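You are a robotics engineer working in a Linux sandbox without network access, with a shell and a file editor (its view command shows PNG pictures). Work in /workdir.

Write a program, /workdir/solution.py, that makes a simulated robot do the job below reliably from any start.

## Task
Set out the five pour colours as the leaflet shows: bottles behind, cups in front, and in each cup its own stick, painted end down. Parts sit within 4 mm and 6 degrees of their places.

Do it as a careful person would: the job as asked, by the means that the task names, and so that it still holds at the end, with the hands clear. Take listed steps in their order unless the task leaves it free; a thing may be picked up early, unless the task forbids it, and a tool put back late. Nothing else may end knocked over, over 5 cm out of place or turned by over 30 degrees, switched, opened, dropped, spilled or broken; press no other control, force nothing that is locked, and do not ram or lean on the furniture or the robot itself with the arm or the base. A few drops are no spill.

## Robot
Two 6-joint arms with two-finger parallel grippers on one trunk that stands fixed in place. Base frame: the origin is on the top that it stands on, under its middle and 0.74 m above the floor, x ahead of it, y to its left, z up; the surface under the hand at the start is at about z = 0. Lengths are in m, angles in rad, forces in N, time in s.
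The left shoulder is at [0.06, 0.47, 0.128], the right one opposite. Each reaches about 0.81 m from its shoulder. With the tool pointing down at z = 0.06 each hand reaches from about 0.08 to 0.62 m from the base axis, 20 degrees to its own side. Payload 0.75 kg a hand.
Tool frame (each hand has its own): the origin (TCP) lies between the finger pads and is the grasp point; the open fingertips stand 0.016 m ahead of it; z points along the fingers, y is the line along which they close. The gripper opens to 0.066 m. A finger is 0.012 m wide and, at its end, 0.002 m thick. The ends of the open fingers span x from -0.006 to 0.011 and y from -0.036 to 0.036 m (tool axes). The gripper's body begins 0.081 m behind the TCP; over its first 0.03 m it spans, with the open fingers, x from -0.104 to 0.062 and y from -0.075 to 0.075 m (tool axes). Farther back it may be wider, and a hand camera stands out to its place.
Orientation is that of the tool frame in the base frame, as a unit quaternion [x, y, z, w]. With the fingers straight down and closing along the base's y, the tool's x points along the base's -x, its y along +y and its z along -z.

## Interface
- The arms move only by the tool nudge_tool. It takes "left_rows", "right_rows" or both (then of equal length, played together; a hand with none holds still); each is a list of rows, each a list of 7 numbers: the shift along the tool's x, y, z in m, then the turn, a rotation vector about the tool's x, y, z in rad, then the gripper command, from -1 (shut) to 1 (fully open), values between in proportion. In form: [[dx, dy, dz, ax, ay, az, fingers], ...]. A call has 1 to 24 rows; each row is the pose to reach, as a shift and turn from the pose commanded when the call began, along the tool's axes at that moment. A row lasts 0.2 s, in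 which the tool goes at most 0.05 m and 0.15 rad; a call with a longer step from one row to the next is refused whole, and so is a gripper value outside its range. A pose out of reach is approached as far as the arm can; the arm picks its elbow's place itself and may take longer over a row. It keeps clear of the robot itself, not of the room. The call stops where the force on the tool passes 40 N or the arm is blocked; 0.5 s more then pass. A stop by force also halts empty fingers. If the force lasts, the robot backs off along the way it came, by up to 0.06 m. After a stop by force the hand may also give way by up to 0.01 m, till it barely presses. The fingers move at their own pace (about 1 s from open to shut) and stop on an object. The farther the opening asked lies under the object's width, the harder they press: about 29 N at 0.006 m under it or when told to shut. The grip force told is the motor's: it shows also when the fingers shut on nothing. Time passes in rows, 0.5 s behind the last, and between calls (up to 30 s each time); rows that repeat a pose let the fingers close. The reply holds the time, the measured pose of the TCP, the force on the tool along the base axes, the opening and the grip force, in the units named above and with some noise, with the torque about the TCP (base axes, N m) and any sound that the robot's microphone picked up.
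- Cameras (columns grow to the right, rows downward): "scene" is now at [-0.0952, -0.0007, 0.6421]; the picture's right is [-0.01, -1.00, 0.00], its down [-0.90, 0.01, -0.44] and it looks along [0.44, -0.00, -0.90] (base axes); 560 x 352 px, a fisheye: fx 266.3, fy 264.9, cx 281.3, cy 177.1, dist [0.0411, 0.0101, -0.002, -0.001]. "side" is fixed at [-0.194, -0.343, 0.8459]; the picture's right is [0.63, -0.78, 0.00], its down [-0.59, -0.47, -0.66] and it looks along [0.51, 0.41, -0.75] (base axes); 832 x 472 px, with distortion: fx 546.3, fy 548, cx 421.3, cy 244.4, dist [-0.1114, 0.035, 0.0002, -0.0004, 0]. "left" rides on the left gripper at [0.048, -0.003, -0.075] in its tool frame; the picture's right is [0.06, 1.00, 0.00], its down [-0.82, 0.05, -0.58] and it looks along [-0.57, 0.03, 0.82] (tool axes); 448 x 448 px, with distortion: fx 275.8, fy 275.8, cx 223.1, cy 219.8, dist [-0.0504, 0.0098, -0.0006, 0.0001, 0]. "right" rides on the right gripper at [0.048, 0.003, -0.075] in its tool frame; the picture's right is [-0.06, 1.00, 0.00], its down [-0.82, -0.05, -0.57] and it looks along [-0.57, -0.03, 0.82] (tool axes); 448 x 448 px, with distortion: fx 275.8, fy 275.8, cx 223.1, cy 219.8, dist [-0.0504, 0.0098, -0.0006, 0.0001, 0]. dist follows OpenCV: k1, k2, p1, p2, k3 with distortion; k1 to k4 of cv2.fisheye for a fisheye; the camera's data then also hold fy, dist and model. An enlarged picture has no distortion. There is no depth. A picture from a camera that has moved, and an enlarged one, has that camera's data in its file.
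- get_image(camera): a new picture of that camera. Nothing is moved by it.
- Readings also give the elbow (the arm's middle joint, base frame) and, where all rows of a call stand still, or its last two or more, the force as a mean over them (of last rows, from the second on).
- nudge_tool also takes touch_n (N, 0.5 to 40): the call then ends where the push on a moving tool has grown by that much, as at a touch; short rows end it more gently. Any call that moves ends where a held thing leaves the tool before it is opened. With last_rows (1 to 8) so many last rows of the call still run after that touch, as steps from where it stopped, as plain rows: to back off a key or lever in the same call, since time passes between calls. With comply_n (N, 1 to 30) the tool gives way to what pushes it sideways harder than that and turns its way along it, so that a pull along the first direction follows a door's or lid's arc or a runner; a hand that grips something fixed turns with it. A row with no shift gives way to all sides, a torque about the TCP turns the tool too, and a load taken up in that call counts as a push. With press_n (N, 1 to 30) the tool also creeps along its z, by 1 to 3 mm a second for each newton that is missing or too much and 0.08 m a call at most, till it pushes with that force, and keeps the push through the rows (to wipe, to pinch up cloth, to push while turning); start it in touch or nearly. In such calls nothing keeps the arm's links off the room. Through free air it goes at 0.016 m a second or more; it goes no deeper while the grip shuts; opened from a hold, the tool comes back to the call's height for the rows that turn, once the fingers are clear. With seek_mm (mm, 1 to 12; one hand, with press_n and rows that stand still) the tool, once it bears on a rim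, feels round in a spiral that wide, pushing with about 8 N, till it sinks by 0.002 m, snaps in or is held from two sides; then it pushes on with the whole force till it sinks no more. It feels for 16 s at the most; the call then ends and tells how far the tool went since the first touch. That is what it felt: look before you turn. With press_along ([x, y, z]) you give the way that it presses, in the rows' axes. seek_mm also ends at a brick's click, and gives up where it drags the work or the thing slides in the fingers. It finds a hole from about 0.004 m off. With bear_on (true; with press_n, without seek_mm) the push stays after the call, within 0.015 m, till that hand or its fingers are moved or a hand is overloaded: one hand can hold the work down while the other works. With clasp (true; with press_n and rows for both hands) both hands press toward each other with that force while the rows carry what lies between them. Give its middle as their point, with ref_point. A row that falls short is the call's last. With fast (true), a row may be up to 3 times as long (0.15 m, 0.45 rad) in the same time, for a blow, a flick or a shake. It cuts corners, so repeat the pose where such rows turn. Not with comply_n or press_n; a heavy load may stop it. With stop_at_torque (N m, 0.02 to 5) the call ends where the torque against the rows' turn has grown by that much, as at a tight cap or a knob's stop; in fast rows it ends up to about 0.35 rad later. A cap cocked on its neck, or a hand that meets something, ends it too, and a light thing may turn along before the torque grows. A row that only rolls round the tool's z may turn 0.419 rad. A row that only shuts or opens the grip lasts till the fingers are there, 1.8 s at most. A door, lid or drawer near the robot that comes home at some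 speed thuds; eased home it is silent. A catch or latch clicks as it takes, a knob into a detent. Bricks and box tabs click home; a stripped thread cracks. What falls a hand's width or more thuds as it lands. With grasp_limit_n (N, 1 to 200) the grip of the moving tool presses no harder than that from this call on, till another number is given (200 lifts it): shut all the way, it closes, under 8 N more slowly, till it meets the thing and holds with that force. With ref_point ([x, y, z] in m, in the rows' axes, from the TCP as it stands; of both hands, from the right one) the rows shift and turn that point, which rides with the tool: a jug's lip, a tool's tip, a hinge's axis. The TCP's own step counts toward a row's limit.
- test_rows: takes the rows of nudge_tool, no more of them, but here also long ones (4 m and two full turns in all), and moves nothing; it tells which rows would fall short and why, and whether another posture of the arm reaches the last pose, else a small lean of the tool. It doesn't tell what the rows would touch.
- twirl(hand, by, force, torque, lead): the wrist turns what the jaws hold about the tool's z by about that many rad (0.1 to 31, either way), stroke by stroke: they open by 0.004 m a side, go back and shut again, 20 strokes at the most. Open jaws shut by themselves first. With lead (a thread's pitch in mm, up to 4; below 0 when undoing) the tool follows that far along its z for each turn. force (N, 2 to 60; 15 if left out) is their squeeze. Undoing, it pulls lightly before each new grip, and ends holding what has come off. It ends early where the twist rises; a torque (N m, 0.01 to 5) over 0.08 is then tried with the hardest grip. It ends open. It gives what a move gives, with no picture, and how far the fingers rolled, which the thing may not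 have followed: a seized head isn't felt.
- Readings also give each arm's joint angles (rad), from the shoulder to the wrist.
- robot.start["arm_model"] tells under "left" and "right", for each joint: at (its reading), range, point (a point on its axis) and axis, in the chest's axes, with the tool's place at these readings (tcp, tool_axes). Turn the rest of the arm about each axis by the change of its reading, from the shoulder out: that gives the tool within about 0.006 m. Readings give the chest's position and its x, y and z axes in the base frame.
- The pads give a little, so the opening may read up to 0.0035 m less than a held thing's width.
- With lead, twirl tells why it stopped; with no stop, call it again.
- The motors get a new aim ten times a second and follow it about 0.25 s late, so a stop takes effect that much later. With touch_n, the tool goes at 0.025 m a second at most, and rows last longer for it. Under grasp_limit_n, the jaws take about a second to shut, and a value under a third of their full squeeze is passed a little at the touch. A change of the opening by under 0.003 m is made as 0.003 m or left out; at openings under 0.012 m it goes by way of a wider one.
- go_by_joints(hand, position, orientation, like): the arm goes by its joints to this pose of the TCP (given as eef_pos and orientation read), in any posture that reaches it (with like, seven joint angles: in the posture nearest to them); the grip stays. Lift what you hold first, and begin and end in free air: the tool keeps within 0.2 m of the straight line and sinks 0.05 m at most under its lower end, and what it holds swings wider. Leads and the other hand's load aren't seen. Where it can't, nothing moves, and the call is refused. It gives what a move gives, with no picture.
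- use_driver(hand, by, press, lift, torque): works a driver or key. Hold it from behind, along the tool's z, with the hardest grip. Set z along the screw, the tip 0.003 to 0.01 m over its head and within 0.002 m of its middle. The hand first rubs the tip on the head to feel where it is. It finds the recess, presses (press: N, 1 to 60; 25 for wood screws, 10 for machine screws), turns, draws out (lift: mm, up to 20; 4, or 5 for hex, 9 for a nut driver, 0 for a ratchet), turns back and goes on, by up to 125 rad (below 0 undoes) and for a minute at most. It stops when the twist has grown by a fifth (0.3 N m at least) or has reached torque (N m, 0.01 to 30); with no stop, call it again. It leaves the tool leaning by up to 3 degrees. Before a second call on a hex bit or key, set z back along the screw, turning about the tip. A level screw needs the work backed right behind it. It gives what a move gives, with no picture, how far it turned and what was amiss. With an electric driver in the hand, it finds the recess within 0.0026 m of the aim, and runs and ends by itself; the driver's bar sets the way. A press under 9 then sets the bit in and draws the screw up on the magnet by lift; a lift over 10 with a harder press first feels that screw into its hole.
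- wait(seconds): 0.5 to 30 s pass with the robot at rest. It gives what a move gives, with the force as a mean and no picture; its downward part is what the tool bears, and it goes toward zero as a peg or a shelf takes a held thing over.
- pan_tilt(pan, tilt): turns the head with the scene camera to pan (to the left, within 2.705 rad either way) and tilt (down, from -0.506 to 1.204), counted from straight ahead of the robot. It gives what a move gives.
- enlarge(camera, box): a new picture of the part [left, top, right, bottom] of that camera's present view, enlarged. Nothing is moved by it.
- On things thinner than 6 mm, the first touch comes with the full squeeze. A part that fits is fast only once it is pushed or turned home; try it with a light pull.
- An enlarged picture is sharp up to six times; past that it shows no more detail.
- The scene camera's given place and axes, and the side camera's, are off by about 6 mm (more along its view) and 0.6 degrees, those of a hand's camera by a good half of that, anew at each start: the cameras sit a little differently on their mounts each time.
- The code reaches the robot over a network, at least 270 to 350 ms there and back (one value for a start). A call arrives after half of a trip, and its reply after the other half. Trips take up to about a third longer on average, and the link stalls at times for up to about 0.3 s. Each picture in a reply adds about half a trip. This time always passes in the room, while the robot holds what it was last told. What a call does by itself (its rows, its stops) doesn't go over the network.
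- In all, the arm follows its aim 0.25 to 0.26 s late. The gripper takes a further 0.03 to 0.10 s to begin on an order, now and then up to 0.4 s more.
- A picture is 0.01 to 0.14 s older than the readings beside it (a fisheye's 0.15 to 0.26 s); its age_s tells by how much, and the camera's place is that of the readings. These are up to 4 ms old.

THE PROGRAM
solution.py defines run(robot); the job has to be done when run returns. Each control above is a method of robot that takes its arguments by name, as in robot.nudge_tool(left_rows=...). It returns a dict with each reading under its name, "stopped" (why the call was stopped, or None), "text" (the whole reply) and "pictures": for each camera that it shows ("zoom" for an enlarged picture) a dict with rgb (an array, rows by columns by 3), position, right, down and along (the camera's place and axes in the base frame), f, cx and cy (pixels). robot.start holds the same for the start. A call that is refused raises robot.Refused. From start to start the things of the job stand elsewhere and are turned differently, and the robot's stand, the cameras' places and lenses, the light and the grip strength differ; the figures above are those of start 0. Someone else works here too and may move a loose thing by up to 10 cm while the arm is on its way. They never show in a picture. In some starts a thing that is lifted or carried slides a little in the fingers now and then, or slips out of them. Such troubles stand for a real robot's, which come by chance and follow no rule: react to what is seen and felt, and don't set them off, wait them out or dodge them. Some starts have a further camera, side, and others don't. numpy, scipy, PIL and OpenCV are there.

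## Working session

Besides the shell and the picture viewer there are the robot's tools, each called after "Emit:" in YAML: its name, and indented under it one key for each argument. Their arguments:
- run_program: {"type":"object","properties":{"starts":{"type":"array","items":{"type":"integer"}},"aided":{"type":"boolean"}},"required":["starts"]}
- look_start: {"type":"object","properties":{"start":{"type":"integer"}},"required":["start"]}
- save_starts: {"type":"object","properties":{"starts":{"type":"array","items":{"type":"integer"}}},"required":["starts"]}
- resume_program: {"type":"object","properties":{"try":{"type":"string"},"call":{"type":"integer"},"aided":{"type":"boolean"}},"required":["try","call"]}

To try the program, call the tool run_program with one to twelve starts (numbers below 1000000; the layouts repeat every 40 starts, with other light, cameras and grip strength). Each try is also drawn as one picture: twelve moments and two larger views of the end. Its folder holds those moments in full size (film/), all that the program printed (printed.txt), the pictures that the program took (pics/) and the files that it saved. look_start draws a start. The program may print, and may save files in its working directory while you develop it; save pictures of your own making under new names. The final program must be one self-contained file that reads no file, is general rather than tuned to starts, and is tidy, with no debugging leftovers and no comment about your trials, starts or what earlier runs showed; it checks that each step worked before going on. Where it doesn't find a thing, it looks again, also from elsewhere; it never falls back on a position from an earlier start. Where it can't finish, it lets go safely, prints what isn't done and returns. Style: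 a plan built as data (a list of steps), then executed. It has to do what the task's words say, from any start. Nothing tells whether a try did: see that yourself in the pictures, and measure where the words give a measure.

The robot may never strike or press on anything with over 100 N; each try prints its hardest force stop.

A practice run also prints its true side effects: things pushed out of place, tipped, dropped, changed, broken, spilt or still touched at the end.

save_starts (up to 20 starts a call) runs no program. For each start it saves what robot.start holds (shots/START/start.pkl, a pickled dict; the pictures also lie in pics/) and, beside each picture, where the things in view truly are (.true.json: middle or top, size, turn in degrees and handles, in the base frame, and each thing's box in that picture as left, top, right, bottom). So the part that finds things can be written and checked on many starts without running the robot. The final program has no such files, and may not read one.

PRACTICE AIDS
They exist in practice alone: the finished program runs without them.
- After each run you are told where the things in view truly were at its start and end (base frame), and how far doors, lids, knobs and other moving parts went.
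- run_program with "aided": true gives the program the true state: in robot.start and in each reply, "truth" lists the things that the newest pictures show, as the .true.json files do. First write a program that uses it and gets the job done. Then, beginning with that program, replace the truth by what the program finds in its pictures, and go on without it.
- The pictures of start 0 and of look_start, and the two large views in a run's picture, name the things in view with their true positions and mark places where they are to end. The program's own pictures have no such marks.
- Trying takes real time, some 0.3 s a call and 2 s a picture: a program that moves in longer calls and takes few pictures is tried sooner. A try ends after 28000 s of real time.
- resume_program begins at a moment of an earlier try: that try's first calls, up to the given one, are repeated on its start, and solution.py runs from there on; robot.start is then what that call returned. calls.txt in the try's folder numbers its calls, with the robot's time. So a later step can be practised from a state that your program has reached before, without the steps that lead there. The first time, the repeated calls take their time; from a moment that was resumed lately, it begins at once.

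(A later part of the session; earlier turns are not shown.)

```bash
cd /workdir/dev; cat src/70_plan*
```

```text
# ---------------------------------------------------------------- planning grasps and routes

# How a thing is handled: at what height, how slanted, how turned and how deep in the fingers it may be gripped,
# from how far the hand closes in, how wide it opens to take and to leave it, how wide the grip and how hard.
Handling = namedtuple("Handling", "height tilts spin depth approach take leave width squeeze")
STANDING = {
    "bottle": Handling(0.070, (0, 10, 20, 30, 40, 50, 60, 75), 0, 0, 0.065, 0.056, 0.048, 0.031, 16),
    "cup": Handling(0.058, (0, 10, 20, 30, 45, 60), 0, 0, 0.05, 0.066, 0.066, 0.051, 7),
    "stick": Handling(0.103, (0, 15, -15, 30, -30, 45, -45, 55, -55), 90, 0.006, 0.05, 0.026, 0.03, 0.002, 20),
}
LYING = {
    "bottle": STANDING["bottle"]._replace(height=0.06, tilts=(45, -45, 60, -60, 75, -75), depth=0.009),
    "cup": STANDING["cup"]._replace(tilts=(45, -45, 60, -60, 75, -75), depth=0.004),
    "stick": STANDING["stick"]._replace(height=0.09, tilts=(50, -50, 65, -65), spin=0, depth=0.016, take=0.034, width=0.013),
}
GIVING = STANDING["stick"]._replace(height=0.056, tilts=(62, -62, 70, -70))
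TAKING = STANDING["stick"]._replace(height=0.107)

# Where a thing is to stand, and the shift from there to where it hovers before it is set down.
Goal = namedtuple("Goal", "T way_in")
Choice = namedtuple("Choice", "cost arm grasp how", defaults=[None] * 3)


def cheapest(choices):
    return min(choices, key=lambda choice: choice.cost, default=Choice(np.inf))


def handling(thing, T):
    return (STANDING if lean_of(T) < 0.8 else LYING)[thing.kind]


def grasp_of(how, tilt):
    """The tool's pose in the thing's axes; a positive tilt lowers the side of the hand's camera."""
    R = about(Z, np.radians(how.spin)) @ DOWN @ about(Y, -np.radians(tilt))
    return pose(Z * how.height, R) @ pose([-PAD_X, 0, -how.depth])


def centred(hold):
    """A thing's pose in tool axes, with its axis brought into the plane midway between the fingers."""
    axis = hold[:3, 2]
    return pose(hold[:3, 3] * [1, 0, 1], swing(axis, unit(axis * [1, 0, 1])) @ hold[:3, :3])


def spins(kind):
    """The turns about its own axis that leave a thing as it was."""
    count = 2 if kind == "stick" else 36
    return pose(R=about(Z, np.arange(count) * 2 * np.pi / count))


def lift_of(thing, T):
    """The shift that takes a thing clear of what it stands in."""
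    on_tray = T[2, 3] > BOARD_TOP - 0.003
    if thing.kind == "stick":
        return Z * (0.08 if on_tray else 0.045)
    return Z * (0.045 if on_tray or lean_of(T) > 0.8 else 0.025)


def station_costs(arm, tools, approach, way_in, opening, solids):
    """What it costs to have the hand at each of these poses, coming along its axis and leaving by way_in."""
    way = [tools @ pose(-Z * approach * share) for share in (0, 0.5, 1)] + [shifted(tools, way_in)]
    q = arm.joints_for(np.stack(way, 1))
    room, costs = leeway(q).min(1), np.full(len(tools), np.inf)
    near = room > 0
    if near.any():
        gap = arm.clearance(q[near], hand_spheres(opening), solids).min(1)
        strain = np.maximum(0.3 - room[near], 0) + 0.1 * abs(q[near, 0, 5]) + 0.08 * abs(q[near, 0, 3])
        costs[near] = np.where(gap > 0.002, strain + 0.02 / np.clip(gap, 1e-3, 0.025) - 0.8, np.inf)
    return costs


def station(arm, kind, goal, grasp, opening, solids):
    """The best way round the thing's axis for this grasp at that goal."""
    grasps = spins(kind) @ grasp
    costs = station_costs(arm, goal.T @ grasps, STANDING[kind].approach, goal.way_in, opening, solids)
    return Choice(costs.min(), arm, grasps[costs.argmin()])


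def transfer(arms, thing, how, start, goal, solids):
    """The best arm and grasp to take the thing from start and, if there is a goal, leave it there."""
    choices = []
    for arm, tilt in itertools.product(arms, how.tilts):
        slant = 1.5 * np.radians(tilt) ** 2
        if slant < cheapest(choices).cost:
            grasp = grasp_of(how, tilt)
            choice = station(arm, thing.kind, Goal(start, lift_of(thing, start)), grasp, how.take, solids)
            if goal and choice.cost < np.inf:
                slant += station(arm, thing.kind, goal, grasp, how.leave, solids).cost
            choices.append(choice._replace(cost=choice.cost + slant, how=how))
    return cheapest(choices)


def free_spots(thing, goal, solids):
    """Open places on the table between the arms, those in easiest reach first."""
    spots = grid(np.arange(0.11, 0.5, 0.02), np.arange(-0.2, 0.26, 0.02), [0.0])
    gap = distance(spots + 0.011 * Z, [solid for solid in solids if solid.half[2] < 0.4 or solid.radius])
    reach = cdist(spots, np.array(list(SHOULDERS.values())) * [1, 1, 0]).max(1)
    costs = reach + 2 * np.maximum(0.075 - gap, 0) + 0.1 * norm(spots - goal.T[:3, 3])
    chosen = []
    for i in np.argsort(costs):
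        if gap[i] > STANDING[thing.kind].width / 2 + 0.02 and all(norm(spots[i] - spot) > 0.035 for spot in chosen):
            chosen.append(spots[i])
    return [Goal(pose(spot), 0.02 * Z) for spot in chosen[:8]]


def meeting(giver, hold, taker, goal, solids):
    """Where the giver is to offer the stick that it has at hold, and the taker's choice of grasp there."""
    how, best = TAKING, (Choice(np.inf), None)
    x, y, z, yaw, lean = grid([0.16, 0.23, 0.3], np.arange(-0.16, 0.1, 0.05), [0.06, 0.1, 0.14],
                              [-0.4, 0, 0.4, np.pi - 0.4, np.pi, np.pi + 0.4], [-0.3, 0, 0.3]).T
    places = pose(np.c_[x, y, z], about(X, lean) @ about(Z, yaw))
    giving = station_costs(giver, places @ inv(hold), how.approach, 0 * Z, how.leave, solids) + 3 * z + abs(lean) / 3
    giving[distance(places[:, :3, 3], solids) < 0.025] = np.inf
    places, giving = places[giving < np.inf], giving[giving < np.inf]
    spheres = hand_spheres(how.take)
    for tilt in how.tilts if len(places) else []:
        leaving = station(taker, "stick", goal, grasp_of(how, tilt), how.leave, solids).cost + np.radians(tilt) ** 2
        for grasp in spins("stick") @ grasp_of(how, tilt):
            gap = (distance(apply(grasp, spheres[:, :3]), gripper_solids(inv(hold), how.leave)) - spheres[:, 3]).min()
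            if gap > 0.003 and leaving < best[0].cost:
                costs = giving + station_costs(taker, places @ grasp, how.approach, 0.03 * Z, how.take, solids)
                cost = costs.min() + leaving + 0.02 / min(gap, 0.025) - 0.8
                if cost < best[0].cost:
                    best = Choice(cost, taker, grasp, how), places[costs.argmin()]
    return best


def route(arm, target, solids, margin):
    """Postures between which the arm can go straight by its joints to the target pose; low if it carries something."""
    ends = np.array([arm.q, arm.joints_for(target)])
    spheres, poses = arm.spheres(), arm.pose_at(ends)
    gaps = arm.clearance(ends, spheres, solids)

    def clear(a, b):
        q = joint_line(a, b, 0.015)
        allowed = (gaps - 0.002 + 0.25 * cdist(arm.pose_at(q)[:, :3, 3], poses[:, :3, 3])).min(1)
        return (arm.clearance(q, spheres, solids) >= np.minimum(allowed, margin)).all()

    sideways = np.r_[[0 * Z], circle(0, 0.06, 8), circle(0, 0.14, 8)]
    detours = np.concatenate([sideways + z * Z for z in (0, 0.025, 0.05, 0.08, 0.12, 0.18)])
    vias = [arm.joints_for(shifted(T, detours)) for T in poses]
    points = [T[:3, 3] + detours for T in poses]
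    prices = [np.where((leeway(q) > 0) | (norm(detours) == 0), norm(detours), np.inf) for q in vias]
    heights = detours[:, 2, None] + detours[:, 2]
    costs = prices[0][:, None] + prices[1] + cdist(*points) * (1 + (6 if arm.load else 0) * heights)
    usable = functools.cache(lambda end, i: clear(ends[end], vias[end][i]))
    for i, j in zip(*np.unravel_index(np.argsort(costs, axis=None)[:np.isfinite(costs).sum()], costs.shape)):
        if usable(0, i) and usable(1, j) and clear(vias[0][i], vias[1][j]):
            return [ends[0], vias[0][i], vias[1][j], ends[1]]
    raise Trouble(f"the {arm.side} arm finds no clear way")


def viewpoints(arm, tray, solids, count):
    """Tool poses, as unlike each other as may be, from which the hand's camera sees the tray."""
    column, tilt, heading, roll = grid(range(5), [0.15, 0.55], [-0.7, 0, 0.7], [-1.2, 0, 1.2]).T
    aims = apply(tray, np.outer((2 - column) * PITCH, Y))
    outward = np.arctan2(*(aims - SHOULDERS[arm.side])[:, 1::-1].T)
    R = about(Z, outward + heading) @ about(Y, -tilt) @ DOWN @ about(Z, roll)
    tools = pose(aims, R) @ pose([0.03, 0, -0.21])
    q = arm.joints_for(tools)
    good = (leeway(q) > 0.1) & (arm.clearance(q, arm.spheres(), solids) > 0.06)
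    tools, q, first = tools[good], q[good], (abs(roll) + tilt + abs(heading) + norm(aims - SHOULDERS[arm.side]))[good]
    chosen = [int(first.argmin())] if good.any() else []
    while 0 < len(chosen) < min(count, len(q)):
        chosen.append(int(cdist(q * JOINT_LEVERS, q[chosen] * JOINT_LEVERS).min(1).argmax()))
    return tools[chosen]
```

```bash
cd /workdir/dev; cat src/80_job*
```

```text
# ---------------------------------------------------------------- the job

Step = namedtuple("Step", "kind colour column")
SETBACKS, ROUNDS = 5, 4
LOOKOUTS = [(0.3, 0.55), (0.5, 0.35), (0.25, 0.2), (0.45, 0.05)]


def make_plan(scene):
    """Bottles, then cups, then sticks, each in an order that keeps the hands clear of those set out before."""
    plan = [Step("bottle", scene.order[column], column) for column in (2, 3, 1, 4, 0)]
    plan += [Step("cup", scene.order[column], column) for column in (4, 3, 2, 1, 0)]
    sticks = [Step("stick", colour, column) for column, colour in enumerate(scene.order)]
    places = {step: scene.things[step[:2]].T for step in sticks}
    sticks.sort(key=lambda step: 0 if places[step] is None else places[step][1, 3])
    return plan + sticks[-1:] + sticks[:-1]


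class Job:
    def __init__(self, robot):
        self.robot = robot
        self.arms = [Arm(robot, side) for side in SHOULDERS]
        self.head = Head(robot)
        self.scene = Scene(self.head)
        self.sought = []

    def other(self, arm):
        return self.arms[1 - self.arms.index(arm)]

    def holder(self, thing):
        return next((arm for arm in self.arms if arm.load is thing), None)

    def obstacles(self, arm, without=None):
        return self.scene.solids(without) + self.other(arm).solids()

    def goal_of(self, step):
        tray, socket = self.scene.tray, socket_centre("bottle" if step.kind == "bottle" else "cup", step.column)
        if step.kind != "stick":
            return Goal(tray @ pose(socket), Z * (RINGS[step.kind].top - BOARD_TOP + 0.008))
        if self.is_done(step._replace(kind="cup")):
            socket[:2] = apply(inv(tray), self.scene.things["cup", step.colour].T[:3, 3])[:2]
        return Goal(tray @ pose(socket + [0, -0.002, 0.0015]) @ leaning_stick(), tray[:3, :3] @ [0, 0.012, 0.075])

    # ---- getting about

    def travel(self, arm, T, margin=0.022):
        if not arm.anchored:
            arm.anchor()
        stops = route(arm, T, self.obstacles(arm), margin)
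        legs = [np.r_[joint_line(a, b, 0.03), [b]] for a, b in zip(stops, stops[1:]) if abs(b - a).max() > 1e-4]
        if legs:
            arm.follow(np.concatenate(legs))

    def park(self, *arms):
        for arm in arms:
            T = pose(SHOULDERS[arm.side] * [0, 1.1, 0] + [0.25, 0, 0.28], DOWN)
            if norm(arm.miss(T)) > 0.05:
                self.travel(arm, T, 0.035)

    def prepare(self):
        self.park(*self.arms)
        if self.scene.order is None:
            self.scene.survey()
        for arm in self.arms:
            if len(arm.sightings) < 3:
                self.calibrate(arm)
                self.park(arm)
        return True

    def calibrate(self, arm):
        mounted = arm.find_fingers(arm.look())
        for T in viewpoints(arm, self.scene.tray, self.obstacles(arm), 9):
            self.travel(arm, T, 0.05)
            view = arm.look()
            mounted = mounted or arm.find_fingers(view)
            arm.learn(view, self.scene.tray, self.scene.loose_solids())
            if mounted and len(arm.sightings) >= 5:
                return
        if len(arm.sightings) < 3:
            raise Trouble(f"the {arm.side} hand's camera does not find the tray")

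    # ---- looking

    def check_hold(self, arm, view):
        """Finds again how the thing sits between the fingers; gives None if it is out of sight, else whether it is there."""
        thing, T, before = arm.load, arm.T, centred(arm.hold)
        if thing.kind == "stick":
            hands, enough = [solid for each in self.arms for solid in each.solids(loaded=False)], 0.6
        else:
            hands, enough = gripper_solids(T, arm.width)[:-1], 0.35

        def near(hold, reach, step, span):
            x, z, pitch = grid(steps(0.75 * reach, step), steps(reach, step), steps(20 * reach, 20 * step)).T
            guesses = T @ pose(np.c_[x, 0 * x, z], about(Y, pitch)) @ hold
            return inv(T) @ snap(view, thing.outline, guesses, hands + thing.own_blockers(T @ hold), span)

        def refit(hold, reaches=(3, 2, 1.5)):
            spread = [0.004, 0.0006, 0.004, 0.006, 0.08, 0.006]
            return fit_outline(view, thing.outline, T @ hold, T, spread, hands + thing.own_blockers(T @ hold), reaches)

        fit = refit(near(before, 0.002, 0.0005, 1))
        if fit.visible < 24:
            return None
        rivals = [refit(near(near(before, 0.012, 0.0012, 2), 0.002, 0.0005, 1))]
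        if thing.kind != "stick":
            slide, pitch = grid(np.arange(0, 0.045, 0.004), steps(0.8, 0.1)).T
            holds, mask = pose(R=about(Y, pitch)) @ before @ pose(-np.outer(slide, Z)), 1 - view.map("robot")
            rough = refit(max(holds, key=lambda hold: likeness(view, thing, T @ hold, mask)[0]), (12, 8, 5))
            rivals.append(refit(inv(T) @ rough.T, (5, 3, 2, 1.5)))
        for rival in rivals:
            fit = rival if rival.share > fit.share + 0.05 and rival.matched > fit.matched else fit
        if fit.share > enough:
            arm.hold = inv(T) @ fit.T
        return fit.share > enough

    def look_at_load(self, arm, view=None):
        """A stick is edge-on to the hand's camera, so the head looks at it."""
        if arm.load.kind == "stick":
            view = self.head.zoom(apply(arm.T @ arm.hold, Z * STICK_L / 2), 0.1)
        return self.check_hold(arm, view or arm.look())

    def review(self):
        moved = self.scene.review([solid for arm in self.arms for solid in arm.solids()])
        if moved:
            raise Trouble(f"{moved[0]} is not where it was")

    def lost(self):
        return [thing for thing in self.scene.things.values() if thing.T is None and not self.holder(thing)]

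    def locate(self):
        """Looks for what is lost, with the head turned several ways and then with the hands' cameras."""
        self.park(*self.arms)
        for pan, tilt in HEAD_POSES:
            if self.lost():
                self.head.face(pan, tilt)
                self.scene.scan(self.lost(), lying=True)
        self.head.face(*HEAD_POSES[0])
        for stick in self.lost():
            if stick.kind == "stick" and self.scene.things["cup", stick.colour].T is not None:
                stick.T = self.scene.measure_in_cup(stick)
        for arm in self.arms:
            for x, y in LOOKOUTS:
                if self.lost() and not arm.load:
                    arm.opening = FULL_OPEN
                    self.travel(arm, pose([x, y * np.sign(SHOULDERS[arm.side][1]), 0.27], DOWN), 0.04)
                    self.scene.search([arm.look()], self.lost(), lying=True)
            self.park(arm)
        self.sought = self.lost()

    # ---- skills

    def approach(self, arm, T, choice):
        arm.opening = choice.how.take
        self.travel(arm, T @ choice.grasp @ pose(-Z * choice.how.approach))

    def take(self, arm, thing, T, choice):
        """From the pose before it, closes in on the thing that is at T and shuts the fingers on it."""
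        how, tool = choice.how, T @ choice.grasp
        arm.glide(tool @ pose(-Z * how.approach * 0.8), tool)
        arm.settle(tool, tool[:3, 2], 0.002)
        arm.set_fingers(0, grasp_limit_n=how.squeeze)
        if abs(arm.width - how.width) > 0.007:
            raise Trouble(f"the fingers shut to {arm.width:.3f} m, which is not {thing}")
        arm.load, arm.hold, arm.how, thing.T = thing, centred(inv(arm.T) @ T), how, None

    def pick(self, thing, choice):
        arm = choice.arm
        self.approach(arm, thing.T, choice)
        self.review()
        if thing.kind != "stick" or choice.how is LYING["stick"]:
            thing.T = self.scene.measure(arm.look(), thing, thing.T, 0.012)
            if thing.T is None:
                raise Trouble(f"{thing} is not where it was")
        lift = lift_of(thing, thing.T)
        self.take(arm, thing, thing.T, choice)
        arm.glide(shifted(arm.T, lift))
        if self.look_at_load(arm) is False:
            raise Trouble(f"{thing} is not seen in the hand")

    def release(self, arm):
        arm.load = None
        arm.set_fingers(max(arm.how.leave, min(arm.width + 0.016, FULL_OPEN)))
        arm.glide(arm.T @ pose(-Z * arm.how.approach))

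    def leave(self, arm):
        """Lets go of a thing that stands, and looks where it has come to rest."""
        thing, T = arm.load, arm.T @ arm.hold
        self.release(arm)
        if thing.kind != "stick":
            upright = pose(self.scene.floor(T[:3, 3]), swing(T[:3, 2], Z) @ T[:3, :3])
            thing.T = self.scene.measure(arm.look(), thing, upright, 0.004)
        elif self.scene.things["cup", thing.colour].T is not None:
            self.park(*self.arms)
            thing.T = self.scene.measure_in_cup(thing)

    def lower(self, arm, poses):
        """Takes the load down through these poses; tells whether it got to the last without bearing on something."""
        for T in poses:
            arm.glide(T)
            if arm.miss(T, arm.hold[:3, 3])[2] < -0.006:
                return False
        return True

    def place(self, arm, goal, grasp):
        """Sets the thing down at the goal; grasp tells from which side."""
        thing, target = arm.load, goal.T @ grasp @ arm.hold
        self.travel(arm, shifted(target @ inv(arm.hold), goal.way_in + 0.01 * Z))
        for attempt in range(4):
            view = arm.look()
            if self.look_at_load(arm, view) is False and thing.kind != "stick":
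                raise Trouble(f"{thing} has shifted in the hand")
            arm.learn(view, self.scene.tray, self.scene.loose_solids() + thing.solids(arm.T @ arm.hold))
            T, foot = target @ inv(arm.hold), arm.hold[:3, 3]
            above = shifted(T, goal.way_in)
            if attempt and norm(arm.miss(above, foot)) < 0.004:
                break
            arm.glide(above)
        arm.settle(above, goal.way_in, 0.0018, foot)
        if not self.lower(arm, [shifted(T, goal.way_in / 2), T]):
            raise Trouble(f"{thing} does not go down")
        if thing.kind == "stick":
            arm.settle(T, goal.way_in, 0.0013, foot)
        self.leave(arm)

    def put_aside(self, arm):
        """Frees the hand by lowering what it holds onto an open part of the table until it bears."""
        for spot in free_spots(arm.load, Goal(arm.T, None), self.scene.solids()):
            choice = self.leaving(arm, spot._replace(way_in=0.05 * Z))
            if choice.cost < np.inf:
                poses = shifted(spot.T @ choice.grasp, np.outer(np.linspace(0.05, 0, 6), Z))
                self.travel(arm, poses[0])
                self.lower(arm, poses[1:])
                return self.release(arm)
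        raise Trouble(f"there is no open place to put {arm.load} down")

    def hand_over(self, giver, goal):
        taker, stick = self.other(giver), giver.load
        choice, place = meeting(giver, giver.hold, taker, goal, self.scene.solids())
        if place is None:
            raise Trouble(f"the hands find no place to pass {stick}")
        self.travel(giver, place @ inv(giver.hold))
        if self.look_at_load(giver) is False:
            raise Trouble(f"{stick} is not seen in the hand")
        T = giver.T @ giver.hold
        self.approach(taker, T, choice)
        self.take(taker, stick, T, choice)
        self.release(giver)
        self.park(giver)
        if self.look_at_load(taker) is False:
            raise Trouble(f"{stick} is not seen in the hand")

    # ---- deciding

    def fetch(self, thing, goal):
        if thing.kind == "stick":
            self.park(*self.arms)
        self.review()
        if thing.kind == "stick" and not self.scene.in_cup(thing):
            thing.T = self.scene.measure(self.head.zoom(apply(thing.T, Z * 0.05), 0.12), thing, thing.T, 0.005)
            if thing.T is None:
                raise Trouble(f"{thing} is not where it was")
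        solids, how = self.scene.solids(thing), handling(thing, thing.T)
        choice = transfer(self.arms, thing, how, thing.T, goal, solids)
        if choice.cost > (3.2 if thing.kind == "stick" else 1.2):
            if thing.kind == "stick":
                relay = transfer(self.arms[1:], thing, GIVING, thing.T, None, solids)
            else:
                relay, _ = self.relay(thing, goal, solids, lambda spot: transfer(self.arms, thing, how, thing.T, spot, solids))
            choice = cheapest([choice, relay._replace(cost=relay.cost + 0.8)])
        if choice.cost == np.inf:
            thing.T = None
            raise Trouble(f"no hand can get at {thing}")
        self.park(self.other(choice.arm))
        self.pick(thing, choice)

    def relay(self, thing, goal, solids, first_leg):
        """The best first leg to an open place from which the thing can then be brought to its goal."""
        best = Choice(np.inf), None
        for spot in free_spots(thing, goal, solids):
            choice = first_leg(spot)
            if choice.cost < best[0].cost:
                cost = choice.cost + transfer(self.arms, thing, STANDING[thing.kind], spot.T, goal, solids).cost
                best = (choice._replace(cost=cost), spot) if cost < best[0].cost else best
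            if best[0].cost < 0.7:
                break
        return best

    def leaving(self, arm, goal):
        return station(arm, arm.load.kind, goal, inv(arm.hold), arm.how.leave, self.obstacles(arm))

    def deliver(self, arm, goal):
        thing, choice = arm.load, self.leaving(arm, goal)
        if choice.cost < np.inf:
            self.place(arm, goal, choice.grasp)
        elif thing.kind == "stick":
            self.hand_over(arm, goal)
        else:
            choice, spot = self.relay(thing, goal, self.scene.solids(), lambda spot: self.leaving(arm, spot))
            if spot is None:
                raise Trouble(f"there is no open place to put {thing} down")
            self.place(arm, spot, choice.grasp)

    def is_done(self, step):
        T, goal = self.scene.things[step[:2]].T, self.goal_of(step).T
        if T is None:
            return False
        shift, lean = (0.01, 0.2) if step.kind == "stick" else (0.005, 0.1)
        return norm(apply(T, 0.05 * Z) - apply(goal, 0.05 * Z)) < shift and norm(T[:3, 2] - goal[:3, 2]) < lean

    def advance(self, step):
        """Does the next thing that the step needs; tells whether the step is done."""
        thing, goal = self.scene.things[step[:2]], self.goal_of(step)
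        loaded = [arm for arm in self.arms if arm.load]
        if self.holder(thing):
            self.deliver(self.holder(thing), goal)
        elif loaded:
            self.put_aside(loaded[0])
        elif thing.T is None or set(self.lost()) - set(self.sought):
            self.locate()
            if thing.T is None:
                raise Trouble(f"{thing} is not found")
        else:
            self.fetch(thing, goal)
        return self.is_done(step)

    # ---- setbacks

    def recover(self):
        """Finds out what the hands still hold, and draws them back from whatever they are near."""
        replies = [self.robot.wait(seconds=0.5) for _ in range(5)]
        for arm in self.arms:
            arm.note(replies[-1])
            arm.width = np.mean([reply[f"{arm.side}_grip_width"] for reply in replies])
            try:
                if arm.load and (arm.width > arm.how.width / 4 or arm.load.kind == "stick" and self.look_at_load(arm)):
                    self.secure(arm)
                    continue
                arm.load = None
                if arm.opening == 0:
                    arm.set_fingers(min(arm.width + 0.025, FULL_OPEN))
                if arm.T[2, 3] < 0.17:
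                    arm.glide(arm.T @ pose(-0.05 * Z))
            except (Trouble, self.robot.Refused) as trouble:
                print(f"While drawing back: {trouble}")

    def secure(self, arm):
        """Leaves the load where it is if it stands; else lifts it clear, and puts it aside if the hold is not seen."""
        stick, seen = arm.load.kind == "stick", self.look_at_load(arm)
        T = arm.T @ arm.hold
        height = T[2, 3] - self.scene.floor(T[:3, 3])[2]
        if seen and not stick and height < 0.004 and lean_of(T) < 0.15:
            return self.leave(arm)
        rise = (0.08 if stick else 0.04) - height
        if rise > 0.005:
            arm.glide(shifted(arm.T, min(rise, 0.045) * Z))
        if seen is False and not stick:
            self.put_aside(arm)

    def persist(self, what, action):
        """Repeats the action till it tells that it is finished, recovering from a few setbacks on the way."""
        setbacks = 0
        for _ in range(2 * SETBACKS):
            try:
                if action():
                    return True
            except (Trouble, self.robot.Refused) as trouble:
                print(f"{what}: {trouble}")
                self.recover()
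                setbacks += 1
                if setbacks == SETBACKS:
                    break
        return False

    def carry_out(self, step):
        if not self.is_done(step) and (step.kind != "stick" or self.is_done(step._replace(kind="cup"))):
            self.persist(f"{step.colour} {step.kind}", lambda: self.advance(step))

    def inspect(self):
        """Empties the hands, clears them away and looks the whole table over."""
        for arm in self.arms:
            if arm.load:
                self.put_aside(arm)
        self.park(*self.arms)
        self.scene.review([solid for arm in self.arms for solid in arm.solids()])
        for thing in self.scene.things.values():
            if thing.T is not None and self.scene.in_cup(thing):
                thing.T = self.scene.measure_in_cup(thing)
        return True


def run(robot):
    job = Job(robot)
    if not job.persist("getting ready", job.prepare):
        print("Not done: nothing has been set out.")
        return
    plan = make_plan(job.scene)
    for attempt in range(ROUNDS):
        for step in plan:
            # Sticks would be in the way of bottles and cups, so those that are missing get a second try first.
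            missing = any(other.kind != "stick" and not job.is_done(other) for other in plan)
            if attempt or step.kind != "stick" or not missing:
                job.carry_out(step)
        job.persist("looking over", job.inspect)
        undone = [step for step in plan if not job.is_done(step)]
        if not undone:
            break
    for step in undone:
        print(f"Not done: the {step.colour} {step.kind} is not in its place.")
```

```bash
cd /workdir/dev; cat src/30_sh* ; cat dbg.py
```

```text
# ---------------------------------------------------------------- shapes

def socket_centre(kind, column):
    """In the tray's axes; column 0 is the leftmost."""
    return np.array([RINGS[kind].x, (2 - column) * PITCH, BOARD_TOP])


def tray_outline(_eye):
    edges = []
    for (kind, ring), column in itertools.product(RINGS.items(), range(5)):
        for radius, way in ((ring.inner, -1), (ring.outer, 1)):
            edge = hoop(ring.top - BOARD_TOP, radius, "light", (way, 0), n=36)
            edges.append(edge._replace(points=edge.points + socket_centre(kind, column)))
    return edges


def ring_middles():
    return np.concatenate([circle(ring.top - BOARD_TOP, (ring.inner + ring.outer) / 2, 14) + socket_centre(kind, column)
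                           for kind, ring in RINGS.items() for column in range(5)])


def tray_solids(tray):
    rings = [cylinder(tray @ pose(socket_centre(kind, column)), 0, ring.top - BOARD_TOP, ring.outer)
             for kind, ring in RINGS.items() for column in range(5)]
    return rings + [box(tray, Z * BOARD_TOP / 2, [*BOARD_HALF, BOARD_TOP / 2])]


def best_on_rings(view, guesses, rings):
    """The guess of the tray's pose that puts these points of its rings on bright bands."""
    width = 0.0035 * view.scale(guesses[len(guesses) // 2][:3, 3])
    bands = cv2.GaussianBlur(view.ridges(min(width, 9)), (0, 0), 2) - 0.05 * (1 - view.map("robot"))
    scores = []
    for part in np.array_split(guesses, len(guesses) // 2000 + 1):
        uv = view.px(apply(part, rings))
        scores.append((sample(bands, uv) * view.holds(uv)).sum(1))
    return guesses[np.concatenate(scores).argmax()]


def on_card(spots):
    spots = np.asarray(spots, float)
    return 0.004 * Z + spots[..., :1] * Y + spots[..., 1:] * (turn(Y * CARD_LEAN) @ Z)


def card_outline(_eye):
    edges = []
    for ((left, low), (right, high)), way in ((((CARD_HALF, 0.003), (-CARD_HALF, CARD_LENGTH)), 1), (CARD_PLAN, -1)):
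        corners = on_card([(left, low), (right, low), (right, high), (left, high)])
        for start, end in zip(corners, np.roll(corners, -1, 0)):
            outward = unit((start + end) / 2 - corners.mean(0))
            edges.append(line(start + (end - start) / 20, end - (end - start) / 20, way * outward, "light", 9))
    return edges


def card_solids(card):
    leaning = box(card @ pose(R=turn(Y * CARD_LEAN)), [0.03, 0, CARD_LENGTH / 2], [0.03, CARD_HALF, CARD_LENGTH / 2])
    return [leaning, box(card, [0.16, 0, 0.13], [0.04, CARD_HALF, 0.13])]


def finger_outline(_eye):
    """The edges round the open fingertips as the hand's camera sees them, in tool axes."""
    edges = []
    for side in (-1, 1):
        near, far, top, under = np.array(FINGER_CORNERS) * [1, side, 1]
        edges += [line(near + 0.1 * (top - near), top, X, "shade", 14),
                  line(near + 0.2 * (far - near), near + 0.8 * (far - near), -side * Y, "shade", 8),
                  line(far + 0.1 * (under - far), under, -side * Y, "shade", 14)]
    return edges


def cup_radius(z):
    return CUP_FOOT_R + (CUP_TOP_R - CUP_FOOT_R) * z / CUP_H


def leaning_stick(lean=STICK_LEAN):
    """A stick's pose in its cup as the leaflet draws it: resting on the rim to the left, face up."""
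    R = about(X, -lean) @ about(Z, np.pi / 2)
    return pose(STICK_REST - R[..., 2] / R[..., 2, 2:] * (CUP_H - STICK_FOOT_Z), R)


def stick_corners(low, high):
    return grid([-STICK_T / 2, STICK_T / 2], [-STICK_W / 2, STICK_W / 2], [low, high])


class Thing:
    """A bottle, cup or stick: its shape, its colour and where it was last seen."""

    def __init__(self, kind, colour):
        self.kind, self.colour, self.T = kind, colour, None

    def __str__(self):
        return f"the {self.colour} {self.kind}"

    def solids(self, T=None):
        T = self.T if T is None else T
        if self.kind == "bottle":
            return [cylinder(T, 0, CAP_FROM, BOTTLE_R), cylinder(T, CAP_FROM, BOTTLE_H, CAP_R)]
        if self.kind == "cup":
            return [cylinder(T, 0, CUP_H / 2, cup_radius(CUP_H / 2)), cylinder(T, CUP_H / 2, CUP_H, CUP_RIM_R)]
        return [box(T, [0, 0, STICK_L / 2], [STICK_T / 2, STICK_W / 2, STICK_L / 2])]

    def spheres(self):
        """Rows of centre and radius that fill the thing, in its own axes."""
        if self.kind == "stick":
            return grid([0], [-0.004, 0.004], np.linspace(0.003, STICK_L - 0.003, 15), [0.003])
        levels = ([(z, BOTTLE_R) for z in (0.005, 0.03, 0.055, 0.08)] if self.kind == "bottle"
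                  else [(z, cup_radius(z) + 0.001) for z in (0.005, 0.025, 0.045, 0.065)])
        return np.concatenate([np.c_[circle(z, r - 0.005, 8), np.full(8, 0.005)] for z, r in levels])

    def patches(self):
        """Convex parts from foot to top, each with 1 if painted, 0 if not, and None if it may be either."""
        def part(low, high):
            return np.concatenate([circle(*low, 16), circle(*high, 16)])

        if self.kind == "bottle":
            return [(part((0, BOTTLE_R), (LABEL_FROM, BOTTLE_R)), 1),
                    (part((LABEL_FROM, BOTTLE_R), (LABEL_TO, BOTTLE_R)), 0),
                    (part((LABEL_TO, BOTTLE_R), (SHOULDER, BOTTLE_R)), 1),
                    (part((CAP_FROM, CAP_R), (BOTTLE_H, CAP_R)), 0)]
        if self.kind == "cup":
            return [(part((0, CUP_FOOT_R), (CUP_PAINT, cup_radius(CUP_PAINT))), 1)]
        return [(stick_corners(0, RACK_TOP - RACK_FLOOR), None), (stick_corners(RACK_TOP - RACK_FLOOR, STICK_PAINT), 1)]

    def outline(self, eye):
        paint = self.colour
        if self.kind == "bottle":
            return [hoop(BOTTLE_HEEL, BOTTLE_R, paint, (0, -1), eye, 1),
                    hoop(LABEL_FROM, BOTTLE_R, "light", (0, -1), eye, 1),
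                    hoop(LABEL_TO, BOTTLE_R, "light", (0, 1), eye, 1),
                    hoop(SHOULDER, BOTTLE_R, paint, (1, 0), eye, -1),
                    hoop(CAP_FROM, CAP_R, paint, (0, 1), eye, 1),
                    hoop(BOTTLE_H - 0.0005, CAP_R, "dim", (1, 0), eye, -1),
                    *flanks((LABEL_FROM + 0.002, BOTTLE_R), (LABEL_TO - 0.002, BOTTLE_R), "warm", eye),
                    *flanks((LABEL_TO + 0.002, BOTTLE_R), (SHOULDER - 0.002, BOTTLE_R), paint, eye)]
        if self.kind == "cup":
            sides = flanks((0.004, cup_radius(0.004)), (0.04, cup_radius(0.04)), "any", eye, 5)
            foot = [hoop(0.001, CUP_FOOT_R, name, (1, 0), eye, 1) for name in (paint, "light") if sides]
            return bead(CUP_H, CUP_RIM_R - CUP_BEAD, CUP_BEAD, eye) + sides + foot
        edges = []
        for side in (-1, 1):
            y = side * STICK_W / 2
            edges += [line([0, y, 0.008], [0, y, STICK_PAINT - 0.008], side * Y, "any", 16),
                      line([0, y, STICK_PAINT + 0.008], [0, y, STICK_L - 0.008], side * Y, "any", 12)]
        outward = np.array([[0, np.cos(a), np.sin(a)] for a in np.linspace(0.4, np.pi - 0.4, 9)])
        top, tip = outward * STICK_W / 2 + Z * (STICK_L - STICK_W / 2), (Z - outward) * STICK_W / 2
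        edges += [Edge(top, np.cross(X, outward), outward, "any"), Edge(tip, np.cross(X, outward), -outward, "any")]
        return [thickened(edge, STICK_T, eye) for edge in edges]

    def lying(self):
        """Its pose when it lies on the table with its top toward x."""
        if self.kind == "cup":
            taper = np.arctan2(CUP_RIM_R - CUP_FOOT_R, CUP_H)
            return pose(Z * CUP_FOOT_R * np.cos(taper), turn(Y * (np.pi / 2 - taper)))
        return pose(Z * (BOTTLE_R if self.kind == "bottle" else STICK_T / 2), turn(Y * np.pi / 2))

    def own_blockers(self, T):
        """The cap hides part of a bottle's own outline."""
        return [cylinder(T, CAP_FROM + 0.002, BOTTLE_H - 0.001, CAP_R - 0.0005)] if self.kind == "bottle" else []


def silhouettes(view, solids):
    """0 in the pixels that these solids cover, else 1."""
    mask = np.ones(view.size[::-1], np.float32)
    for T, half, radius in solids:
        if 0.04 < (T[:3, 3] - view.eye) @ view.T[:3, 2]:
            shell = (grid(*np.c_[-half, half])[:, None] + circle(0, radius, 12)).reshape(-1, 3)
            hull = cv2.convexHull(view.px(apply(T, shell)).astype(np.float32))[:, 0]
            cv2.fillConvexPoly(mask, np.round(np.clip(hull, -4000, 4000)).astype(np.int32), 0.0)
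    return mask


def uncovered(view, solids, point):
    """Marks the pixels in which neither the robot nor one of these solids stands before that point."""
    nearer = [solid for solid in solids if norm(solid.T[:3, 3] - view.eye) < norm(point - view.eye)]
    return (1 - view.map("robot")) * silhouettes(view, nearer)


def likeness(view, thing, T, mask, paint=None):
    """Overlap (0 to 1) of the thing's paint, were it at T, with that paint in the picture; and the share in sight."""
    patches = thing.patches()[::1 if apply(inv(T), view.eye)[2] > 0.05 else -1]
    hulls = [(cv2.convexHull(view.px(apply(T, points)).astype(np.float32))[:, 0], kind) for points, kind in patches]
    corners = np.concatenate([hull for hull, _ in hulls])
    border = 0.008 * view.scale(T[:3, 3])
    low, high = np.floor(corners.min(0) - border).astype(int), np.ceil(corners.max(0) + border).astype(int)
    start, end = np.maximum(low, 0), np.minimum(high, view.size)
    if (end <= start).any() or (high - low).max() > 2 * view.size.max():
        return 0.0, 0.0
    drawn = np.zeros((high - low)[::-1], np.uint8)
    for hull, kind in hulls:
        cv2.fillConvexPoly(drawn, np.round((hull - low) * 16).astype(np.int32), 2 if kind is None else kind, shift=4)
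    whole = (drawn == 1).sum()
    drawn = drawn[start[1] - low[1]:end[1] - low[1], start[0] - low[0]:end[0] - low[0]]
    window = np.s_[start[1]:end[1], start[0]:end[0]]
    paint, painted = (view.paint(thing.colour) if paint is None else paint)[window], drawn == 1
    counts = (drawn < 2) * np.maximum(mask[window], paint)
    union = (counts * np.maximum(paint, painted)).sum()
    return (counts * paint * painted).sum() / (union + 0.1 * whole + 1), (counts * painted).sum() / (whole + 1)
# ---- development recorder
import pickle, time, traceback, os, sys
np.set_printoptions(precision=1, suppress=True, linewidth=200)
LOG = open('log.txt', 'w'); REC = []; DEV = dict(calls=0, pic=0, truth={}, job=None, clock=0, t0=time.time())
def say(*a):
    print('%d/%.0fs' % (DEV['calls'], DEV['clock']), *a, file=LOG, flush=True)
class Spy:
    def __init__(s, r):
        s.r = r; s.start = r.start; s.Refused = r.Refused; s.take(r.start)
    def take(s, reply):
        DEV['clock'] = reply.get('clock', DEV['clock'])
        t = reply.get('truth')
        if t is not None:
            t = t['things'] if isinstance(t, dict) and 'things' in t else t
            for x in t:
                n = x['name']; c = [c for c in PAINTS if c in n.split()]; k = [k for k in ('bottle', 'cup', 'stick') if k in n]
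                DEV['truth'][(k[0], c[0]) if c else n] = dict(x, call=DEV['calls'])
            DEV.setdefault('first', dict(DEV['truth']))
    def __getattr__(s, name):
        def call(**k):
            DEV['calls'] += 1
            try: reply = getattr(s.r, name)(**k)
            except s.r.Refused as e:
                say('REFUSED', name, e); raise
            s.take(reply)
            for p in reply.get('pictures', {}).values(): p['call'] = DEV['calls']; DEV['last'] = p
            if reply.get('stopped') or 'sound' in reply.get('text', '').lower() or 'heard' in reply.get('text', '').lower(): say('REPLY', name, 'STOPPED', reply.get('stopped'), [l for l in reply['text'].split('\n') if not l.startswith(('left_', 'right_', 'chest', 'head', 'clock'))][:6].__repr__()[:500])
            DEV['reply'] = reply
            return reply
        return call
def to_mine():
    f = DEV.get('first', {}).get(('stick', 'teal'))
    if f is None or DEV['job'].scene.tray is None: return None
    return DEV['job'].scene.tray @ inv(pose([0.2955, 0.15 + f['centre'][1] - 0.037, 0]))
def versus(thing, T):
    t = DEV['truth'].get((thing.kind, thing.colour)); C = to_mine()
    if t is None or C is None or T is None: return ''
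    h = dict(bottle=.052, cup=.035, stick=.057)[thing.kind]
    return 'err %s tilt %.1f/%s%s' % ((apply(T, Z * h) - apply(C, t['centre'])) * 1e3, np.degrees(lean_of(T)), t['tilt'], '' if t['call'] == DEV['calls'] else ' (old %d)' % t['call'])
_vinit = View.__init__
def vinit(s, picture, *a, **k):
    _vinit(s, picture, *a, **k); s.picture = picture
View.__init__ = vinit
_fit = fit_outline
def fit_outline(view, outline, T, frame, spread, solids=(), reaches=(3, 2, 1.5)):
    f = _fit(view, outline, T, frame, spread, solids, reaches)
    who = getattr(outline, '__self__', None); name = outline.__name__ if who is None else who.kind + '_' + who.colour
    im = cv2.resize(np.asarray(view.picture['rgb'])[:, :, ::-1], None, fx=2, fy=2, interpolation=cv2.INTER_CUBIC).copy()
    for TT, col in ((T, (0, 0, 255)), (f.T, (0, 255, 0))):
        for u in project_outline(view, outline, TT, solids)[1]: cv2.circle(im, (int(u[0] * 2 + 1), int(u[1] * 2 + 1)), 1, col, -1)
    os.makedirs('fits', exist_ok=True); cv2.imwrite('fits/%03d_%s.jpg' % (view.picture.get('call', 0), name), im, [1, 85])
    say('   fit', name, f.matched, '%.2f' % f.share, 'moved', offset(T, f.T) * 1e3, versus(who, f.T) if who else '')
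    return f
def keep(kind, view, **k):
    REC.append(dict(kind=kind, picture=view.picture, T=view.T.copy(), white=view.white, truth={a: dict(b) for a, b in DEV['truth'].items()}, C=to_mine(), tray=DEV['job'].scene.tray,
                    things={a: b.T for a, b in DEV['job'].scene.things.items()}, rack=DEV['job'].scene.rack, card=DEV['job'].scene.card, **k))
def wrap_method(cls, name, before=None, after=None):
    f = getattr(cls, name, None)
    if f is None: return
    def g(s, *a, **k):
        if before: before(s, *a, **k)
        r = f(s, *a, **k)
        if after: after(r, s, *a, **k)
        return r
    setattr(cls, name, g)
def force(a): return np.array(DEV['reply'].get(a.side + '_ft_force', [0, 0, 0]))
wrap_method(Arm, 'glide', after=lambda r, s, *T, **k: say('      glide', s.side[0], offset(s.T, T[-1]) * 1e3, 'F', force(s), 'w %.1f' % (s.width * 1e3)))
wrap_method(Arm, 'settle', after=lambda r, s, T, *a, **k: say('      settle', s.side[0], offset(s.T, T) * 1e3, 'F', force(s), 'w %.1f' % (s.width * 1e3)))
wrap_method(Scene, 'measure_in_cup', after=lambda r, s, t: say('   INCUP', t, None if r is None else (r[:3, 3] - s.things['cup', t.colour].T[:3, 3]) * 1e3, versus(t, r), DEV['truth'].get(('stick', t.colour), {}).get('yaw')))
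wrap_method(Arm, 'set_fingers', after=lambda r, s, *a, **k: say('   fingers', s.side, '%.1f' % (s.width * 1e3), DEV['reply'].get(s.side + '_grip_force'), force(s)))
def _lb(s, view, *a): DEV['before'] = s.T; keep('learn', view, side=s.side, q=s.q, mount=s.mount, tool=s.T)
wrap_method(Arm, 'learn', _lb, lambda r, s, *a: say('   learn', s.side, r, offset(DEV['before'], s.T) * 1e3, (s.faults * 1e3).round().astype(int).tolist()))
def _look(r, s):
    keep('look', r, side=s.side, q=s.q, mount=s.mount, tool=s.T, load=s.load and (s.load.kind, s.load.colour), hold=s.hold, width=s.width, reading=s.reading)
wrap_method(Arm, 'look', after=_look)
wrap_method(Head, 'zoom', after=lambda r, s, *a: keep('zoom', r, arms=[dict(T=x.T, q=x.q, load=x.load and (x.load.kind, x.load.colour), hold=x.hold, width=x.width) for x in DEV['job'].arms]))
wrap_method(Job, '__init__', before=lambda s, r: DEV.update(job=s))
wrap_method(Job, 'travel', after=lambda r, s, arm, T, *a: say('   travel', arm.side, arm.T[:3, 3] * 1e3, 'miss', offset(arm.T, T) * 1e3))
wrap_method(Job, 'carry_out', lambda s, st: s.is_done(st) or say('STEP', st, 'real %.0f' % (time.time() - DEV['t0'])))
wrap_method(Job, 'pick', lambda s, t, c: say(' PICK', c.arm.side, t, 'tilt %.0f cost %.1f' % (np.degrees(np.arctan2(-c.grasp[2, 0], -c.grasp[2, 2])), c.cost), t.T[:3, 3] * 1e3, versus(t, t.T)))
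wrap_method(Job, 'place', lambda s, arm, g, *a: say(' PLACE', arm.side, arm.load, g.T[:3, 3] * 1e3))
wrap_method(Job, 'hand_over', lambda s, arm, *a: say(' HANDOVER', arm.side))
def _hb(s, arm, *a): DEV['hold'] = arm.hold
wrap_method(Job, 'check_hold', _hb, lambda r, s, arm, *a: say('   hold', r, offset(DEV['hold'], arm.hold) * 1e3))
wrap_method(Scene, 'survey', after=lambda r, s: [say(s.order, s.tray[:3, 3] * 1e3)] + [say('  ', t, versus(t, t.T) if t.T is not None else None) for t in s.things.values()])
wrap_method(Scene, 'review', after=lambda r, s, *a: r and say('  REVIEW', [(str(t), versus(t, t.T)) for t in r]))
wrap_method(Job, 'locate', after=lambda r, s: say('  LOCATE lost', [str(t) for t in s.lost()]))
wrap_method(Job, 'recover', after=lambda r, s: say('  RECOVERED', [str(a.load) for a in s.arms]))
_tinit = Trouble.__init__
def tinit(s, *a):
    _tinit(s, *a); say('TROUBLE', *a)
Trouble.__init__ = tinit
_run = run
def _shut(s, arm):
    for i in range(2):
        arm.set_fingers(0, grasp_limit_n=20); arm.set_fingers(FULL_OPEN if i else 0.026)
if os.path.exists('/workdir/dev/shut.txt'): wrap_method(Job, 'calibrate', _shut)
def run(robot):
    try: _run(Spy(robot))
    except Exception:
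        say(traceback.format_exc()); print(traceback.format_exc()[-500:])
    say('END real %.0f' % (time.time() - DEV['t0'])); print('calls', DEV['calls'], 'real %.0f' % (time.time() - DEV['t0']))
    pickle.dump(REC, open('rec.pkl', 'wb'))
# ---- state snapshots for resume_program: /workdir/dev/resume.txt names a state file
def _dump(s, st):
    d = dict(arms=[{k: ([tuple(x) for x in v] if k == 'sightings' else v) for k, v in vars(a).items() if k not in ('robot', 'load', 'how')} for a in s.arms],
             scene={k: v for k, v in vars(s.scene).items() if k not in ('head', 'things')}, things={k: t.T for k, t in s.scene.things.items()},
             mount=s.head.mount, first=DEV.get('first'), truth=DEV['truth'], calls=DEV['calls'])
    os.makedirs('states', exist_ok=True); pickle.dump(d, open('states/%03d_%s_%s.pkl' % (DEV['calls'], st.kind, st.colour), 'wb'))
wrap_method(Job, 'carry_out', _dump)
_prepare = Job.prepare
def prepare(s):
    f = '/workdir/dev/resume.txt'
    if DEV['clock'] < 1 or not os.path.exists(f): return _prepare(s)
    d = pickle.load(open(open(f).read().strip(), 'rb'))
    for a, x in zip(s.arms, d['arms']): vars(a).update(x); a.sightings = [Sighting(*y) for y in a.sightings]
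    vars(s.scene).update(d['scene']); s.head.mount = d['mount']; DEV['calls'] = d['calls']
    if d['first']: DEV['first'] = d['first']; DEV['truth'] = d['truth']
    for k, T in d['things'].items(): s.scene.things[k].T = T
    s.head.look()
    return True
Job.prepare = prepare
```

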